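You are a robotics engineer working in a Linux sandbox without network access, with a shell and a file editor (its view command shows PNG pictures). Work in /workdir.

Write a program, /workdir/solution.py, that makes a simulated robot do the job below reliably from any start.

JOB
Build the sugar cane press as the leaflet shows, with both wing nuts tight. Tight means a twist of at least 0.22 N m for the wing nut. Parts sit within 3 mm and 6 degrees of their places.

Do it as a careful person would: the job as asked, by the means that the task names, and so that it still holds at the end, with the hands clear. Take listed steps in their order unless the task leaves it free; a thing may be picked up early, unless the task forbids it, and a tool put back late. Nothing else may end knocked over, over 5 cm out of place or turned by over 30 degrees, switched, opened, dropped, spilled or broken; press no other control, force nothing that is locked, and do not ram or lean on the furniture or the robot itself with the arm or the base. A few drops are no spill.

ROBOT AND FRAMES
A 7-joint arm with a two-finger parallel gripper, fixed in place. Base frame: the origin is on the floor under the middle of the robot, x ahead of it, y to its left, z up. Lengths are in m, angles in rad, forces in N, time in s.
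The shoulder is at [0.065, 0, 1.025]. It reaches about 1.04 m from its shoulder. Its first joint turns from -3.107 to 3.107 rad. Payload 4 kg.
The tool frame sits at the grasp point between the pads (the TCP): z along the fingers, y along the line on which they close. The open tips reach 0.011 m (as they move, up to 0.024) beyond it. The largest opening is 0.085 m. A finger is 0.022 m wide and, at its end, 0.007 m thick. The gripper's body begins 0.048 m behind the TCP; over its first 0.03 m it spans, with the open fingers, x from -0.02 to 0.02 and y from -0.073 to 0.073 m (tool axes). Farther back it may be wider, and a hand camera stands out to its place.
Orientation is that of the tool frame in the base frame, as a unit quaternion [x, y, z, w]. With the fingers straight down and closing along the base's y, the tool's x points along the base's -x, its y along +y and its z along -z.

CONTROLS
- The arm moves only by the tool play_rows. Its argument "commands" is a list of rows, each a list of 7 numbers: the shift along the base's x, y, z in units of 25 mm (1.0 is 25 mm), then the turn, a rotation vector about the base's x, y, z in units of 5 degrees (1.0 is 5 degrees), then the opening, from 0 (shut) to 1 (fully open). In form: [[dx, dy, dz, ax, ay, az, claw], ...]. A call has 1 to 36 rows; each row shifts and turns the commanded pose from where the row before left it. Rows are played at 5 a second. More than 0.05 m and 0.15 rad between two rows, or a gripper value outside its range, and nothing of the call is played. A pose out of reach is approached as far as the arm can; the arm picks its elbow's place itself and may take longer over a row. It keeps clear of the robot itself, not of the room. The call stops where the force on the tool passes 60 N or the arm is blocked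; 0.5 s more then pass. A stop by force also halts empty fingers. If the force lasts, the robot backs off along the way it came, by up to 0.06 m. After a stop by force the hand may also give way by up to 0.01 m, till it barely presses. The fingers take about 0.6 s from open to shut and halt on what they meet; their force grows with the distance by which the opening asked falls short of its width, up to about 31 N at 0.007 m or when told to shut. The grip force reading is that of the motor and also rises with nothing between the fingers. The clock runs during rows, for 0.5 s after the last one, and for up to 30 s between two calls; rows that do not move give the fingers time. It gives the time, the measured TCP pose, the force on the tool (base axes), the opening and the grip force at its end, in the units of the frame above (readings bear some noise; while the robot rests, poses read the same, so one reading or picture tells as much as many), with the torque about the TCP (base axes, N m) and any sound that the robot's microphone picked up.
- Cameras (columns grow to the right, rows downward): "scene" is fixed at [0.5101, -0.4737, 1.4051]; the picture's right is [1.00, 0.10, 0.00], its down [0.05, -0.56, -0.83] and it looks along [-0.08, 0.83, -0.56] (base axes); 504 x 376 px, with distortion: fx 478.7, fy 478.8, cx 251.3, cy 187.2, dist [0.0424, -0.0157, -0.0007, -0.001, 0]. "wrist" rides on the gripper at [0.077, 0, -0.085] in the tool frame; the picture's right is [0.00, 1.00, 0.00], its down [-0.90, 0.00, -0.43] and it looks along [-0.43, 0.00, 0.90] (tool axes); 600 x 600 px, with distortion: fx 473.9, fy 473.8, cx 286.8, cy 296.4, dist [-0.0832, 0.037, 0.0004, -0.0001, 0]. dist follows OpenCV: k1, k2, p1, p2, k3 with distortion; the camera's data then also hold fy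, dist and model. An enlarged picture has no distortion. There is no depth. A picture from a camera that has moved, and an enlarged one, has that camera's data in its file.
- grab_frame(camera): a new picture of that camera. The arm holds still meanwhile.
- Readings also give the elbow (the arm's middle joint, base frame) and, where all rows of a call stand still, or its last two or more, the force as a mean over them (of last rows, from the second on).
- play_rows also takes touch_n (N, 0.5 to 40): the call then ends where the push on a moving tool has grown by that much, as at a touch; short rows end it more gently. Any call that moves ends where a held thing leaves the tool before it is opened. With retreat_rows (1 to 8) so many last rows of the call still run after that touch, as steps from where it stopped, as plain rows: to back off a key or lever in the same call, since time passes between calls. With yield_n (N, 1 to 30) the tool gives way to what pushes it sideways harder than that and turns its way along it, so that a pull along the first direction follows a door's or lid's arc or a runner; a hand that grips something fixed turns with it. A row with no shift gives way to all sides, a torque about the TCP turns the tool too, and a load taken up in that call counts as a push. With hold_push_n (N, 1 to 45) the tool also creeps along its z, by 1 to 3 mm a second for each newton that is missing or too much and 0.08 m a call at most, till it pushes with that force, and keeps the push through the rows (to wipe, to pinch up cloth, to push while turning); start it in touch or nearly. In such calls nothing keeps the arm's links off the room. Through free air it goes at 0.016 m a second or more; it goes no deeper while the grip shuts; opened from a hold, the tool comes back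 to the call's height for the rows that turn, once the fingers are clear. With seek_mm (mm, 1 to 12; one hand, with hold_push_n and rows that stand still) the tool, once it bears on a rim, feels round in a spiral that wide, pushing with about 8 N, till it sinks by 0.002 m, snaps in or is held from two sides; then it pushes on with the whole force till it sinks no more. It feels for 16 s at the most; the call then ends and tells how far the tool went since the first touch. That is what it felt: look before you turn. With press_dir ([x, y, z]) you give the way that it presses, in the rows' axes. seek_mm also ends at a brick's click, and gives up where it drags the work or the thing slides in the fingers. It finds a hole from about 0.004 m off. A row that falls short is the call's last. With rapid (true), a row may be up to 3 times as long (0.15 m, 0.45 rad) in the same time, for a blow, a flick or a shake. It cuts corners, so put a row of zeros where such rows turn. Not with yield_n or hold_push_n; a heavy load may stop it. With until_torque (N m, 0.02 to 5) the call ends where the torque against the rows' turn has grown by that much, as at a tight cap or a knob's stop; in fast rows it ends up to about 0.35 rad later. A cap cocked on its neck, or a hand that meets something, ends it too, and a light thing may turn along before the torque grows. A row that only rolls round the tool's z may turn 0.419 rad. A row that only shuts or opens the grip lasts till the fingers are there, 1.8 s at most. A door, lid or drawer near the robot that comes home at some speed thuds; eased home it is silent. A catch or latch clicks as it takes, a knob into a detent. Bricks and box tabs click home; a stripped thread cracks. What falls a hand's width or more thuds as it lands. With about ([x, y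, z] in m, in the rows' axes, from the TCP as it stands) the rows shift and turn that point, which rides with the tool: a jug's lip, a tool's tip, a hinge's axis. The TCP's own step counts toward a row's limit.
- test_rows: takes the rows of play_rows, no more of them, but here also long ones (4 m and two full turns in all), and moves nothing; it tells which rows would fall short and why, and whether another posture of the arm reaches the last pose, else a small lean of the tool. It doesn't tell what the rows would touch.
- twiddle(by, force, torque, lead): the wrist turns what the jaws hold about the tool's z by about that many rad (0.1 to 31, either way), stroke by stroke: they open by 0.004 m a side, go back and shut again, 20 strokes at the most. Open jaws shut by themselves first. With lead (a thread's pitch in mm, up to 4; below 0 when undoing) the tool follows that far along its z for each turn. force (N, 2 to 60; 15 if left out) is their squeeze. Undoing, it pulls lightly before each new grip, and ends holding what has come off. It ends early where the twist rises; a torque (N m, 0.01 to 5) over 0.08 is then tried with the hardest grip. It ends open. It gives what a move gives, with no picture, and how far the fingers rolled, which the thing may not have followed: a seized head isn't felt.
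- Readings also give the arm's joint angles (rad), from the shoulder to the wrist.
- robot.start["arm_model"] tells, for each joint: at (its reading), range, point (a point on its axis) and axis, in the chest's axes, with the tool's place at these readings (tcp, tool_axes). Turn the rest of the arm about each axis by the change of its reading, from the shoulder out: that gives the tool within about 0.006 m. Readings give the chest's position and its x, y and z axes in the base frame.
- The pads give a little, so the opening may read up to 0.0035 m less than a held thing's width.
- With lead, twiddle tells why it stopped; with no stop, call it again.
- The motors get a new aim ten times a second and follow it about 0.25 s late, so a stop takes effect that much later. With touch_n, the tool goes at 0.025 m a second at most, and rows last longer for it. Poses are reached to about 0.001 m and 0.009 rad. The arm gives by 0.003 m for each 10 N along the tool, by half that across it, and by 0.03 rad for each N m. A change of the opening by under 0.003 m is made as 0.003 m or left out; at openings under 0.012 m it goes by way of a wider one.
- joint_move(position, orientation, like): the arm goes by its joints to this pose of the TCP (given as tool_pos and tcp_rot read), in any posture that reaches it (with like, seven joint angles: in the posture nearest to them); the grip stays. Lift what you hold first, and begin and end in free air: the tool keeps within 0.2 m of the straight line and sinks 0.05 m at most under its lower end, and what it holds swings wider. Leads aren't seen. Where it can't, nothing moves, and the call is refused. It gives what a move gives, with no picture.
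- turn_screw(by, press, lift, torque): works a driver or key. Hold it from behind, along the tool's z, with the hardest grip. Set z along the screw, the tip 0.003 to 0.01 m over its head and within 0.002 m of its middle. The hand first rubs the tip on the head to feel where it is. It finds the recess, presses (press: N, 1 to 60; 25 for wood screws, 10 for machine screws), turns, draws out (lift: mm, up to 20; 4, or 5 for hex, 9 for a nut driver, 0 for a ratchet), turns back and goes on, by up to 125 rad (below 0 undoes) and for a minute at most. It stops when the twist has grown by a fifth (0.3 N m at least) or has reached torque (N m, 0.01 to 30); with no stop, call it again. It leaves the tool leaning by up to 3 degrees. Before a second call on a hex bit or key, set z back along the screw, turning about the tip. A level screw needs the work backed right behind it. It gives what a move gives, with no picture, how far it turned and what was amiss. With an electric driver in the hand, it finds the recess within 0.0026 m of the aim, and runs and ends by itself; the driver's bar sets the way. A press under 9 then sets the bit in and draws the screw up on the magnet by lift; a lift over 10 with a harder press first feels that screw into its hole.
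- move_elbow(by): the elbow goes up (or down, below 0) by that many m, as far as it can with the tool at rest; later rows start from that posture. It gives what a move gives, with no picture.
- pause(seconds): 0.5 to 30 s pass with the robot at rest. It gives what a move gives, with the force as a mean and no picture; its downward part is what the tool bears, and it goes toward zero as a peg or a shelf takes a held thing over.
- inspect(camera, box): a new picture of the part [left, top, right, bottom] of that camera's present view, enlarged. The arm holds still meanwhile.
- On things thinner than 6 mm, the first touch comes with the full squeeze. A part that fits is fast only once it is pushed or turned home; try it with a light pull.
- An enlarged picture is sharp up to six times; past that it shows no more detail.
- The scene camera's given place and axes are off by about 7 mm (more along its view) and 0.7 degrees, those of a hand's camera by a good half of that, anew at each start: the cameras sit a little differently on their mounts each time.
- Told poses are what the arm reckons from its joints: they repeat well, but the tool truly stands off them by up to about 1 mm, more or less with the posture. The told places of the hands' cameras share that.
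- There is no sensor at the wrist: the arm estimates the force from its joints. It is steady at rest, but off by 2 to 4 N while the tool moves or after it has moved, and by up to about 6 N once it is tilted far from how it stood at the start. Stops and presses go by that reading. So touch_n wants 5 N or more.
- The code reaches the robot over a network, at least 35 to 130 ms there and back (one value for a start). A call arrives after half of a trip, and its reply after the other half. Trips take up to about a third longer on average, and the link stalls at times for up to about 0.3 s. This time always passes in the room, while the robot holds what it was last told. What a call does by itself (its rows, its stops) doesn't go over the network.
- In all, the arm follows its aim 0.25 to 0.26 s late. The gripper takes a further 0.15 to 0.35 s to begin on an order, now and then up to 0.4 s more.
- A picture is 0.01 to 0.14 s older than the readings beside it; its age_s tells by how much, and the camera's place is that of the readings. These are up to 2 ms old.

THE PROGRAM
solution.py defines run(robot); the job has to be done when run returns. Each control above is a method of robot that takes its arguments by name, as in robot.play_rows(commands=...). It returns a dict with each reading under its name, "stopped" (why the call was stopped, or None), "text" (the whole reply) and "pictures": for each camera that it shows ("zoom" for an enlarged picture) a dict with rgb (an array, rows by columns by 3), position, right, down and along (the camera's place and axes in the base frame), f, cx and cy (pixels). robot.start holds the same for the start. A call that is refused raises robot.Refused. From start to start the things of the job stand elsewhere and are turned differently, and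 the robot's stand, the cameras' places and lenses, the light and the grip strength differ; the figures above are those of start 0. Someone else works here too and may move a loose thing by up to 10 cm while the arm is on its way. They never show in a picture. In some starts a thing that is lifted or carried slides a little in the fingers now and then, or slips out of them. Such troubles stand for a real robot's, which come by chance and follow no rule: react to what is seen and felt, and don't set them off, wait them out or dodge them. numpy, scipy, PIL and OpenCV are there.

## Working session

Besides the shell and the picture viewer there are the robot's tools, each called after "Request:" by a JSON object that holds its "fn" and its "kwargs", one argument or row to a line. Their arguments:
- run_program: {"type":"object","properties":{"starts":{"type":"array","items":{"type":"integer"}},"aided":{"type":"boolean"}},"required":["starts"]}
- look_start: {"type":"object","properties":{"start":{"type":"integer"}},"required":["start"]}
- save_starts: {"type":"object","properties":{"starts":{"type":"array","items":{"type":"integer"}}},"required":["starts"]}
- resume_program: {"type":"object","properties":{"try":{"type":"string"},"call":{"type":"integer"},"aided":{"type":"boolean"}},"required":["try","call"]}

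Start 0 reads:
time_s: 0.0
tool_pos: [0.0652, 0.3708, 1.0697]
tcp_rot: [0.001, 1.0, 0.001, -0.001]
ft_force: [0.0, 0.0, 0.0]
ft_torque: [0.0, 0.0, 0.0]
finger_gap: 0.0852
grip_force: 0.0
joint angles: [1.552, 0.148, -0.002, 1.62, 0.0, 1.372, 1.588]
elbow: [0.0671, 0.062, 1.4408]
chest position: [0.0001, -0.0001, 1.0248]
chest axes: [[1.0, -0.0002, 0.0], [0.0002, 1.0, 0.0], [0.0, 0.0, 1.0]]
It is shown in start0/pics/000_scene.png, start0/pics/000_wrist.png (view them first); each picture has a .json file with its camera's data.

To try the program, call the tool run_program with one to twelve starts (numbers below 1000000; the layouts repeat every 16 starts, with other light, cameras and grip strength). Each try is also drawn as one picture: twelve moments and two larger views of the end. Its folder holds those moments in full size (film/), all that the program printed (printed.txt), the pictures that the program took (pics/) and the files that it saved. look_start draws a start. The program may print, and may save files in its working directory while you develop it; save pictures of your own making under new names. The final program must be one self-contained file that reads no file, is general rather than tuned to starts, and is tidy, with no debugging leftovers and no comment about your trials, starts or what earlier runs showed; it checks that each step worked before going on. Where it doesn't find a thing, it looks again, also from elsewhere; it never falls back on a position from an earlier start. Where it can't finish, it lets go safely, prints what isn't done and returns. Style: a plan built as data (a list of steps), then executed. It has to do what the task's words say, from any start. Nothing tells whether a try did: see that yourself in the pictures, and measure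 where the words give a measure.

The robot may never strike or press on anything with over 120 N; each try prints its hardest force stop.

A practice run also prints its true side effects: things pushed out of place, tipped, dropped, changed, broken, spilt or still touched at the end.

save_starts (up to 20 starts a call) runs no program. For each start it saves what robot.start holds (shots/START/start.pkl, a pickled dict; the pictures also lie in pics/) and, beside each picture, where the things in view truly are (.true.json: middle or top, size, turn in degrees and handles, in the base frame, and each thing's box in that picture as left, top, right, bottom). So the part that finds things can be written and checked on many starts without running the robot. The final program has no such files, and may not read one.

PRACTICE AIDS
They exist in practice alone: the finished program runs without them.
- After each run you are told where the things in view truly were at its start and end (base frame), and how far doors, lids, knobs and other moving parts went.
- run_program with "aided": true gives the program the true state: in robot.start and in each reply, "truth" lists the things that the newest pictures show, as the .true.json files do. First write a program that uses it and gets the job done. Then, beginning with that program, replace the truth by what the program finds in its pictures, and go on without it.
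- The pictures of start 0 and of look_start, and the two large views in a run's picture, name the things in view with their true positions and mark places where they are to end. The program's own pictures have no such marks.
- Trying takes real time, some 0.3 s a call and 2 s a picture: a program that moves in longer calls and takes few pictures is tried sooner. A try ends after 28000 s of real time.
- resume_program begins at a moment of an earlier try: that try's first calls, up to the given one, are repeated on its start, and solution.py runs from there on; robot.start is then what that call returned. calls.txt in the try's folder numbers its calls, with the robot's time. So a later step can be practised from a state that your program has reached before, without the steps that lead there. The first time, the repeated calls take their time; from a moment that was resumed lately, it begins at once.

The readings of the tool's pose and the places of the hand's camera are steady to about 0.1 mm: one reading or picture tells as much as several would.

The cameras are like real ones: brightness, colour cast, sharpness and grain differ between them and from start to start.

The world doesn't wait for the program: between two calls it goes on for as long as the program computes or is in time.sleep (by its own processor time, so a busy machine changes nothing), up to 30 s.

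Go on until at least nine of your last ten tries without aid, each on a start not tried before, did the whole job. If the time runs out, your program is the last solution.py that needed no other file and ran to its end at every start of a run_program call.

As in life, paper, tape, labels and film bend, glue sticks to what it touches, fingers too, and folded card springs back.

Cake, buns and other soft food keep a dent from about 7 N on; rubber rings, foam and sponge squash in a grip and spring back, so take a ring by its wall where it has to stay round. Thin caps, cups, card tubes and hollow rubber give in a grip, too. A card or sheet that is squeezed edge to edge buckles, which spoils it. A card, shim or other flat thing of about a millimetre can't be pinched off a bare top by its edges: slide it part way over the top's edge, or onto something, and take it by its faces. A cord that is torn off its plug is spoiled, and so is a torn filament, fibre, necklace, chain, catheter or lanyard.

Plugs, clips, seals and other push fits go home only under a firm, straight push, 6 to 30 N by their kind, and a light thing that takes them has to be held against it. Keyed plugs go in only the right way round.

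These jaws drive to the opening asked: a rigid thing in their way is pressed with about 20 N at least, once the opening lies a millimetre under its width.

```bash
cd /workdir; ls -laR . | head -50; cat start0/pics/*.json; nproc; free -g
```

```text
.:
total 16
drwxr-xr-x  4 agent agent 4096 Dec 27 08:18 .
drwxr-xr-x 22 root  root  4096 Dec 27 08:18 ..
drwxr-xr-x  2 agent agent 4096 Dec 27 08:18 pics
drwxr-xr-x  3 agent agent 4096 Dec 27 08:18 start0

./pics:
total 8
drwxr-xr-x 2 agent agent 4096 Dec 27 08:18 .
drwxr-xr-x 4 agent agent 4096 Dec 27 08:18 ..

./start0:
total 12
drwxr-xr-x 3 agent agent 4096 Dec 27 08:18 .
drwxr-xr-x 4 agent agent 4096 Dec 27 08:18 ..
drwxr-xr-x 2 agent agent 4096 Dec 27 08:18 pics

./start0/pics:
total 812
drwxr-xr-x 2 agent agent   4096 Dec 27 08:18 .
drwxr-xr-x 3 agent agent   4096 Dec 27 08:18 ..
-rw-r--r-- 1 agent agent    277 Jan  1  1970 000_scene.json
-rw-r--r-- 1 agent agent 296574 Jan  1  1970 000_scene.png
-rw-r--r-- 1 agent agent    273 Jan  1  1970 000_wrist.json
-rw-r--r-- 1 agent agent 514385 Jan  1  1970 000_wrist.png
{"position": [0.5101, -0.4737, 1.4051], "right": [0.9952, 0.0978, 0.0], "down": [0.0546, -0.5559, -0.8295], "along": [-0.0811, 0.8255, -0.5585], "f": 478.7, "cx": 251.3, "cy": 187.2, "fy": 478.8, "dist": [0.0424, -0.0157, -0.0007, -0.001, 0], "model": "radial", "age_s": 0.123}{"position": [-0.0111, 0.3703, 1.1554], "right": [0.0031, 1.0, 0.0016], "down": [0.9031, -0.0034, 0.4293], "along": [0.4293, 0.0001, -0.9031], "f": 473.9, "cx": 286.8, "cy": 296.4, "fy": 473.8, "dist": [-0.0832, 0.037, 0.0004, -0.0001, 0], "model": "radial", "age_s": 0.02}2
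               total        used        free      shared  buff/cache   available
Mem:               3           0           3           0           0           3
Swap:              0           0           0
```

View /workdir/start0/pics/000_scene.png

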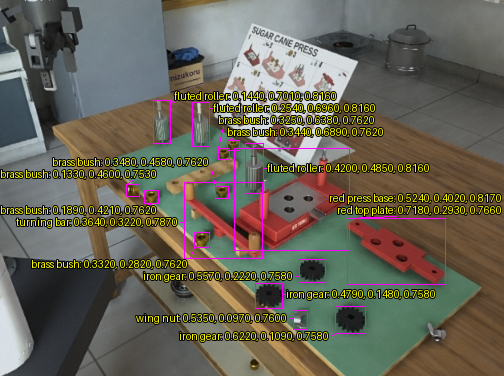

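View /workdir/start0/pics/000_wrist.png

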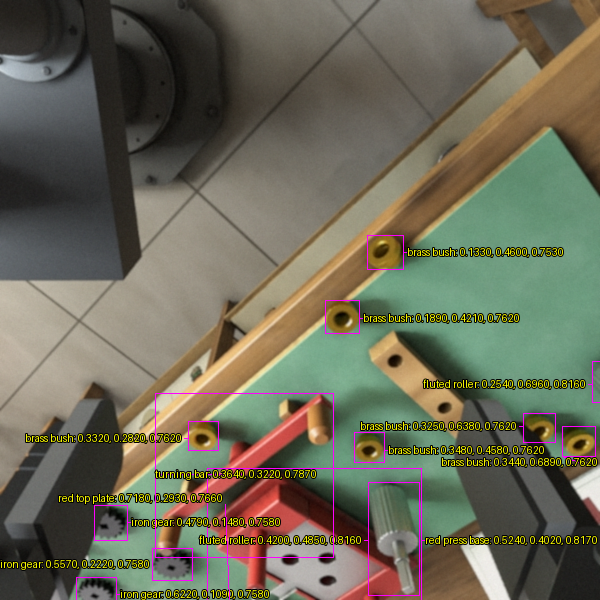

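Request:
{"fn": "save_starts", "kwargs": {
  "starts": [0,1,2,3,4,5,6,7,8,9,10,11,12,13,14,15]
}}

```text
shots/0: start.pkl, pics/000_scene.true.json, pics/000_wrist.true.json
shots/1: start.pkl, pics/000_scene.true.json, pics/000_wrist.true.json
shots/2: start.pkl, pics/000_scene.true.json, pics/000_wrist.true.json
shots/3: start.pkl, pics/000_scene.true.json, pics/000_wrist.true.json
shots/4: start.pkl, pics/000_scene.true.json, pics/000_wrist.true.json
shots/5: start.pkl, pics/000_scene.true.json, pics/000_wrist.true.json
shots/6: start.pkl, pics/000_scene.true.json, pics/000_wrist.true.json
shots/7: start.pkl, pics/000_scene.true.json, pics/000_wrist.true.json
shots/8: start.pkl, pics/000_scene.true.json, pics/000_wrist.true.json
shots/9: start.pkl, pics/000_scene.true.json, pics/000_wrist.true.json
shots/10: start.pkl, pics/000_scene.true.json, pics/000_wrist.true.json
shots/11: start.pkl, pics/000_scene.true.json, pics/000_wrist.true.json
shots/12: start.pkl, pics/000_scene.true.json, pics/000_wrist.true.json
shots/13: start.pkl, pics/000_scene.true.json, pics/000_wrist.true.json
shots/14: start.pkl, pics/000_scene.true.json, pics/000_wrist.true.json
shots/15: start.pkl, pics/000_scene.true.json, pics/000_wrist.true.json
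```

```bash
cd /workdir; ls -R shots | head -30; cat shots/0/pics/*.true.json; python3 -c "
import pickle
d=pickle.load(open('shots/0/start.pkl','rb'))
for k,v in d.items():
    if k!='pictures': print(k,':',v)
print({k:{kk:(vv if kk!='rgb' else vv.shape) for kk,vv in v.items()} for k,v in d['pictures'].items()})
"; python3 -V; pip list 2>/dev/null
```

```text
shots:
0
1
10
11
12
13
14
15
2
3
4
5
6
7
8
9

shots/0:
pics
start.pkl

shots/0/pics:
000_scene.json
000_scene.png
000_scene.true.json
000_wrist.json
000_wrist.png
000_wrist.true.json

{"time_s": 0.0, "things": [{"name": "red press base", "centre": [0.524, 0.402, 0.817], "size": [0.25, 0.144, 0.131], "yaw": 48.0, "tilt": 0, "foot_top_z": [0.752, 0.883], "box": [234, 148, 349, 250]}, {"name": "brass bush", "centre": [0.332, 0.282, 0.762], "size": [0.03, 0.03, 0.02], "yaw": 78.0, "tilt": 0, "foot_top_z": [0.752, 0.771], "box": [194, 232, 209, 247]}, {"name": "brass bush", "centre": [0.189, 0.421, 0.762], "size": [0.03, 0.03, 0.02], "yaw": -93.0, "tilt": 0, "foot_top_z": [0.752, 0.772], "box": [144, 190, 158, 203]}, {"name": "fluted roller", "centre": [0.42, 0.485, 0.816], "size": [0.042, 0.042, 0.128], "yaw": -53.0, "tilt": 0, "foot_top_z": [0.752, 0.88], "box": [245, 143, 263, 193]}, {"name": "iron gear", "centre": [0.622, 0.109, 0.758], "size": [0.049, 0.049, 0.012], "yaw": -36.0, "tilt": 0, "foot_top_z": [0.752, 0.764], "box": [335, 306, 365, 333]}, {"name": "brass bush", "centre": [0.133, 0.46, 0.753], "size": [0.03, 0.03, 0.02], "yaw": -37.0, "tilt": 68, "foot_top_z": [0.732, 0.773], "box": [126, 184, 139, 196]}, {"name": "brass bush", "centre": [0.348, 0.458, 0.762], "size": [0.03, 0.03, 0.02], "yaw": 68.0, "tilt": 0, "foot_top_z": [0.752, 0.771], "box": [215, 186, 228, 198]}, {"name": "fluted roller", "centre":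 [0.144, 0.701, 0.816], "size": [0.042, 0.042, 0.128], "yaw": 113.0, "tilt": 0, "foot_top_z": [0.752, 0.88], "box": [153, 100, 170, 143]}, {"name": "iron gear", "centre": [0.479, 0.148, 0.758], "size": [0.049, 0.049, 0.012], "yaw": -176.0, "tilt": 0, "foot_top_z": [0.752, 0.764], "box": [255, 283, 282, 308]}, {"name": "brass bush", "centre": [0.344, 0.689, 0.762], "size": [0.03, 0.03, 0.02], "yaw": -135.0, "tilt": 0, "foot_top_z": [0.752, 0.771], "box": [227, 140, 239, 150]}, {"name": "brass bush", "centre": [0.325, 0.638, 0.762], "size": [0.03, 0.03, 0.02], "yaw": -142.0, "tilt": 0, "foot_top_z": [0.752, 0.771], "box": [218, 148, 229, 159]}, {"name": "fluted roller", "centre": [0.254, 0.696, 0.816], "size": [0.042, 0.042, 0.128], "yaw": -87.0, "tilt": 0, "foot_top_z": [0.752, 0.88], "box": [192, 102, 209, 146]}, {"name": "iron gear", "centre": [0.557, 0.222, 0.758], "size": [0.049, 0.049, 0.012], "yaw": 59.0, "tilt": 0, "foot_top_z": [0.752, 0.764], "box": [299, 259, 325, 282]}, {"name": "red top plate", "centre": [0.718, 0.293, 0.766], "size": [0.212, 0.068, 0.012], "yaw": -45.0, "tilt": 0, "foot_top_z": [0.76, 0.772], "box": [347, 218, 445, 284]}, {"name": "turning bar", "centre": [0.364, 0.322, 0.787], "size": [0.25, 0.026, 0.07], "yaw": -45.0, "tilt": 0, "foot_top_z": [0.752, 0.822], "box": [184, 182, 262, 258]}, {"name": "wing nut", "centre": [0.535, 0.097, 0.76], "size": [0.038, 0.017, 0.022], "yaw": 89.0, "tilt": 90, "foot_top_z": [0.752, 0.769], "box": [293, 310, 307, 329]}]}{"time_s": 0.0, "things": [{"name": "red press base", "centre": [0.524, 0.402, 0.817], "size": [0.25, 0.144, 0.131], "yaw": 48.0, "tilt": 0, "foot_top_z": [0.752, 0.883], "box": [207, 468, 421, 617]}, {"name": "brass bush", "centre": [0.332, 0.282, 0.762], "size": [0.03, 0.03, 0.02], "yaw":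 78.0, "tilt": 0, "foot_top_z": [0.752, 0.771], "box": [188, 421, 218, 450]}, {"name": "brass bush", "centre": [0.189, 0.421, 0.762], "size": [0.03, 0.03, 0.02], "yaw": -93.0, "tilt": 0, "foot_top_z": [0.752, 0.772], "box": [325, 300, 359, 333]}, {"name": "fluted roller", "centre": [0.42, 0.485, 0.816], "size": [0.042, 0.042, 0.128], "yaw": -53.0, "tilt": 0, "foot_top_z": [0.752, 0.88], "box": [368, 482, 419, 595]}, {"name": "iron gear", "centre": [0.622, 0.109, 0.758], "size": [0.049, 0.049, 0.012], "yaw": -36.0, "tilt": 0, "foot_top_z": [0.752, 0.764], "box": [76, 577, 116, 607]}, {"name": "brass bush", "centre": [0.133, 0.46, 0.753], "size": [0.03, 0.03, 0.02], "yaw": -37.0, "tilt": 68, "foot_top_z": [0.732, 0.773], "box": [367, 235, 403, 269]}, {"name": "brass bush", "centre": [0.348, 0.458, 0.762], "size": [0.03, 0.03, 0.02], "yaw": 68.0, "tilt": 0, "foot_top_z": [0.752, 0.771], "box": [354, 432, 384, 462]}, {"name": "fluted roller", "centre": [0.144, 0.701, 0.816], "size": [0.042, 0.042, 0.128], "yaw": 113.0, "tilt": 0, "foot_top_z": [0.752, 0.88]}, {"name": "iron gear", "centre": [0.479, 0.148, 0.758], "size": [0.049, 0.049, 0.012], "yaw": -176.0, "tilt": 0, "foot_top_z": [0.752, 0.764], "box": [94, 505, 127, 540]}, {"name": "brass bush", "centre": [0.344, 0.689, 0.762], "size": [0.03, 0.03, 0.02], "yaw": -135.0, "tilt": 0, "foot_top_z": [0.752, 0.771], "box": [562, 426, 595, 456]}, {"name": "brass bush", "centre": [0.325, 0.638, 0.762], "size": [0.03, 0.03, 0.02], "yaw": -142.0, "tilt": 0, "foot_top_z": [0.752, 0.771], "box": [523, 413, 555, 442]}, {"name": "fluted roller", "centre": [0.254, 0.696, 0.816], "size": [0.042, 0.042, 0.128], "yaw": -87.0, "tilt": 0, "foot_top_z": [0.752, 0.88], "box": [592, 361, 608, 402]}, {"name": "iron gear", "centre": [0.557, 0.222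, 0.758], "size": [0.049, 0.049, 0.012], "yaw": 59.0, "tilt": 0, "foot_top_z": [0.752, 0.764], "box": [152, 548, 192, 580]}, {"name": "red top plate", "centre": [0.718, 0.293, 0.766], "size": [0.212, 0.068, 0.012], "yaw": -45.0, "tilt": 0, "foot_top_z": [0.76, 0.772], "box": [229, 601, 293, 618]}, {"name": "turning bar", "centre": [0.364, 0.322, 0.787], "size": [0.25, 0.026, 0.07], "yaw": -45.0, "tilt": 0, "foot_top_z": [0.752, 0.822], "box": [155, 393, 333, 557]}, {"name": "wing nut", "centre": [0.535, 0.097, 0.76], "size": [0.038, 0.017, 0.022], "yaw": 89.0, "tilt": 90, "foot_top_z": [0.752, 0.769]}]}stopped : None
text : time_s: 0.0
tool_pos: [0.0652, 0.3708, 1.0697]
tcp_rot: [0.001, 1.0, 0.001, -0.001]
ft_force: [0.0, 0.0, 0.0]
ft_torque: [0.0, 0.0, 0.0]
finger_gap: 0.0852
grip_force: 0.0
joint angles: [1.552, 0.148, -0.002, 1.62, 0.0, 1.372, 1.588]
elbow: [0.0671, 0.062, 1.4408]
chest position: [0.0001, -0.0001, 1.0248]
chest axes: [[1.0, -0.0002, 0.0], [0.0002, 1.0, 0.0], [0.0, 0.0, 1.0]]
time_s : 0.0
tool_pos : [0.0652, 0.3708, 1.0697]
tcp_rot : [0.001, 1.0, 0.001, -0.001]
ft_force : [0.0, 0.0, 0.0]
ft_torque : [0.0, 0.0, 0.0]
finger_gap : 0.0852
grip_force : 0.0
joint angles : [1.552, 0.148, -0.002, 1.62, 0.0, 1.372, 1.588]
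elbow : [0.0671, 0.062, 1.4408]
chest position : [0.0001, -0.0001, 1.0248]
chest axes : [[1.0, -0.0002, 0.0], [0.0002, 1.0, 0.0], [0.0, 0.0, 1.0]]
arm_model : {'at': [1.55107, 0.148, -0.0014, 1.62036, -0.00087, 1.37165, 1.58773], 'range': [[-3.05433, 3.05433], [-2.19911, 2.19911], [-3.05433, 3.05433], [0.03491, 2.53073], [-3.05433, 3.05433], [-2.04204, 2.04204], [-3.05433, 3.05433]], 'point': [[0.06, 0.0, -0.1284], [0.0654, -0.0001, 0.0], [0.0724, 0.0308, 0.2081], [0.0666, 0.0619, 0.4162], [0.0639, 0.2664, 0.3752], [0.0657, 0.3702, 0.3544], [0.0653, 0.3705, 0.187]], 'axis': [[0.0, 0.0, 1.0], [-0.9998, 0.0197, 0.0], [-0.0029, -0.1474, -0.9891], [-0.9998, 0.0183, 0.0002], [-0.0179, -0.9804, 0.1964], [-0.9998, 0.0184, 0.001], [0.001, -0.0016, 1.0]], 'slides': [False, False, False, False, False, False, False], 'tcp': [0.0652, 0.3707, 0.0449], 'tool_axes': [[-1.0, 0.0016, 0.001], [0.0016, 1.0, 0.0016], [-0.001, 0.0016, -1.0]]}
{'scene': {'position': array([ 0.5101, -0.4737,  1.4051]), 'right': array([0.9952, 0.0978, 0.    ]), 'down': array([ 0.0546, -0.5559, -0.8295]), 'along': array([-0.0811,  0.8255, -0.5585]), 'f': 478.7, 'cx': 251.3, 'cy': 187.2, 'fy': 478.8, 'dist': array([ 0.0424, -0.0157, -0.0007, -0.001 ,  0.    ]), 'model': 'radial', 'age_s': 0.123, 'rgb': (376, 504, 3)}, 'wrist': {'position': array([-0.0111,  0.3703,  1.1554]), 'right': array([0.0031, 1.    , 0.0016]), 'down': array([ 0.9031, -0.0034,  0.4293]), 'along': array([ 4.293e-01,  1.000e-04, -9.031e-01]), 'f': 473.9, 'cx': 286.8, 'cy': 296.4, 'fy': 473.8, 'dist': array([-0.0832,  0.037 ,  0.0004, -0.0001,  0.    ]), 'model': 'radial', 'age_s': 0.02, 'rgb': (600, 600, 3)}}
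Python 3.13.15
```

```bash
cd /workdir; python3 -c "
import numpy, scipy, cv2, PIL; print(numpy.__version__, scipy.__version__, cv2.__version__, PIL.__version__)
import pickle, numpy as np
from PIL import Image
for g in range(2):
  ims=[pickle.load(open(f'shots/{i}/start.pkl','rb'))['pictures']['scene']['rgb'] for i in range(g*8,g*8+8)]
  ims.append(ims[0]*0)
  Image.fromarray(np.vstack([np.hstack(ims[r*3:r*3+3]) for r in range(3)])).save(f'pics/scenes{g}.png')
for i in range(16):
  d=pickle.load(open(f'shots/{i}/start.pkl','rb'))
  import json
  t=json.load(open(f'shots/{i}/pics/000_scene.true.json'))['things']
  print(i,d['tool_pos'],d['tcp_rot'],d['chest position'],d['pictures']['scene']['position'],d['pictures']['scene']['f'],d['pictures']['wrist']['f'],[ (x['centre'],x['yaw']) for x in t if 'base' in x['name']], len(t))
"; python3 -c "import matplotlib" ; python3 -c "import torch"; python3 -c "import sklearn"; python3 -c "import numba"; which gcc g++ cc
```

```text
2.3.5 1.16.1 4.12.0 12.3.0
0 [0.0652, 0.3708, 1.0697] [0.001, 1.0, 0.001, -0.001] [0.0001, -0.0001, 1.0248] [ 0.5101 -0.4737  1.4051] 478.7 473.9 [([0.524, 0.402, 0.817], 48.0)] 16
1 [0.2171, 0.3863, 1.0912] [0.0, 1.0, -0.001, 0.0] [0.0002, -0.0001, 1.025] [-1.1542  0.5365  1.7972] 498.0 473.9 [([0.435, 0.463, 0.817], -45.0)] 16
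2 [0.1406, 0.4311, 1.0324] [0.0, 1.0, 0.0, 0.0] [-0.0, -0.0002, 1.0248] [ 0.5876 -0.4028  1.5237] 381.2 473.9 [([0.445, 0.387, 0.817], -46.0)] 16
3 [0.0724, 0.4258, 1.104] [0.0, 1.0, -0.001, 0.0] [-0.0001, 0.0, 1.0248] [ 0.4536 -0.2809  1.7412] 376.7 473.9 [([0.4, 0.357, 0.817], -45.0)] 16
4 [0.4371, 0.1431, 1.0327] [0.0, 1.0, 0.0, 0.0] [0.0001, -0.0001, 1.0249] [-0.2453  0.5004  1.6988] 321.4 473.9 [([0.367, 0.46, 0.817], -52.0)] 16
5 [0.2723, 0.4322, 1.0182] [0.0, 1.0, 0.0, 0.001] [-0.0001, -0.0002, 1.0248] [ 0.2337 -0.4759  1.5683] 346.6 473.9 [([0.585, 0.12, 0.817], -90.0)] 16
6 [0.4628, -0.1942, 1.0316] [0.0, 1.0, -0.001, -0.001] [0.0001, 0.0, 1.0249] [0.2431 0.6009 1.6149] 382.8 473.9 [([0.486, -0.034, 0.817], -89.0)] 16
7 [0.4554, -0.0611, 1.0584] [0.0, 1.0, 0.0, -0.001] [0.0, -0.0, 1.0247] [0.1268 0.5957 1.7042] 481.4 473.9 [([0.535, 0.12, 0.817], -90.0)] 16
8 [0.3425, 0.3557, 1.026] [-0.001, 1.0, 0.0, 0.0] [-0.0, 0.0, 1.0246] [ 0.1483 -0.8859  1.7021] 498.0 473.9 [([0.539, 0.082, 0.817], -81.0)] 16
9 [0.0656, 0.4552, 1.0115] [0.001, 1.0, 0.0, 0.0] [-0.0001, 0.0001, 1.0248] [ 0.4891 -0.2289  1.5942] 352.0 473.9 [([0.329, 0.428, 0.817], -45.0)] 16
10 [0.4966, -0.1733, 1.0432] [0.0, 1.0, -0.001, 0.001] [0.0001, -0.0001, 1.0248] [ 0.1033 -0.4464  1.6405] 403.4 473.9 [([0.585, 0.12, 0.817], -90.0)] 16
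11 [0.2561, 0.3841, 1.0993] [0.0, 1.0, 0.001, 0.0] [-0.0001, -0.0001, 1.0248] [-0.282   0.8683  1.5603] 331.5 473.9 [([0.4, 0.361, 0.817], -44.0)] 16
12 [0.2692, 0.3416, 1.0166] [0.0, 1.0, 0.0, 0.0] [0.0, -0.0002, 1.0248] [-0.7784  0.6093  1.7609] 498.0 473.9 [([0.35, 0.437, 0.817], 154.0)] 16
13 [0.4424, 0.2466, 1.0801] [0.0, 1.0, 0.0, -0.001] [0.0, -0.0, 1.0248] [0.1453 0.8065 1.4107] 408.1 473.9 [([0.553, 0.074, 0.817], -4.0)] 16
14 [0.431, -0.0983, 1.0661] [0.0, 1.0, 0.0, 0.0] [-0.0002, -0.0, 1.0248] [-0.0838  0.6159  1.4364] 400.8 473.9 [([0.485, -0.08, 0.817], -90.0)] 16
15 [0.0893, 0.3666, 1.1063] [0.002, 1.0, 0.001, 0.0] [-0.0001, -0.0, 1.0247] [-0.2236  0.8302  1.5378] 384.3 473.9 [([0.366, 0.39, 0.817], -45.0)] 16Traceback (most recent call last):
  File "<string>", line 1, in <module>
    import matplotlib
ModuleNotFoundError: No module named 'matplotlib'
Traceback (most recent call last):
  File "<string>", line 1, in <module>
    import torch
ModuleNotFoundError: No module named 'torch'
Traceback (most recent call last):
  File "<string>", line 1, in <module>
    import sklearn
ModuleNotFoundError: No module named 'sklearn'
Traceback (most recent call last):
  File "<string>", line 1, in <module>
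    import numba
ModuleNotFoundError: No module named 'numba'
which: no gcc in (/usr/local/sbin:/usr/local/bin:/usr/sbin:/usr/bin:/sbin:/bin)
which: no g++ in (/usr/local/sbin:/usr/local/bin:/usr/sbin:/usr/bin:/sbin:/bin)
which: no cc in (/usr/local/sbin:/usr/local/bin:/usr/sbin:/usr/bin:/sbin:/bin)
```

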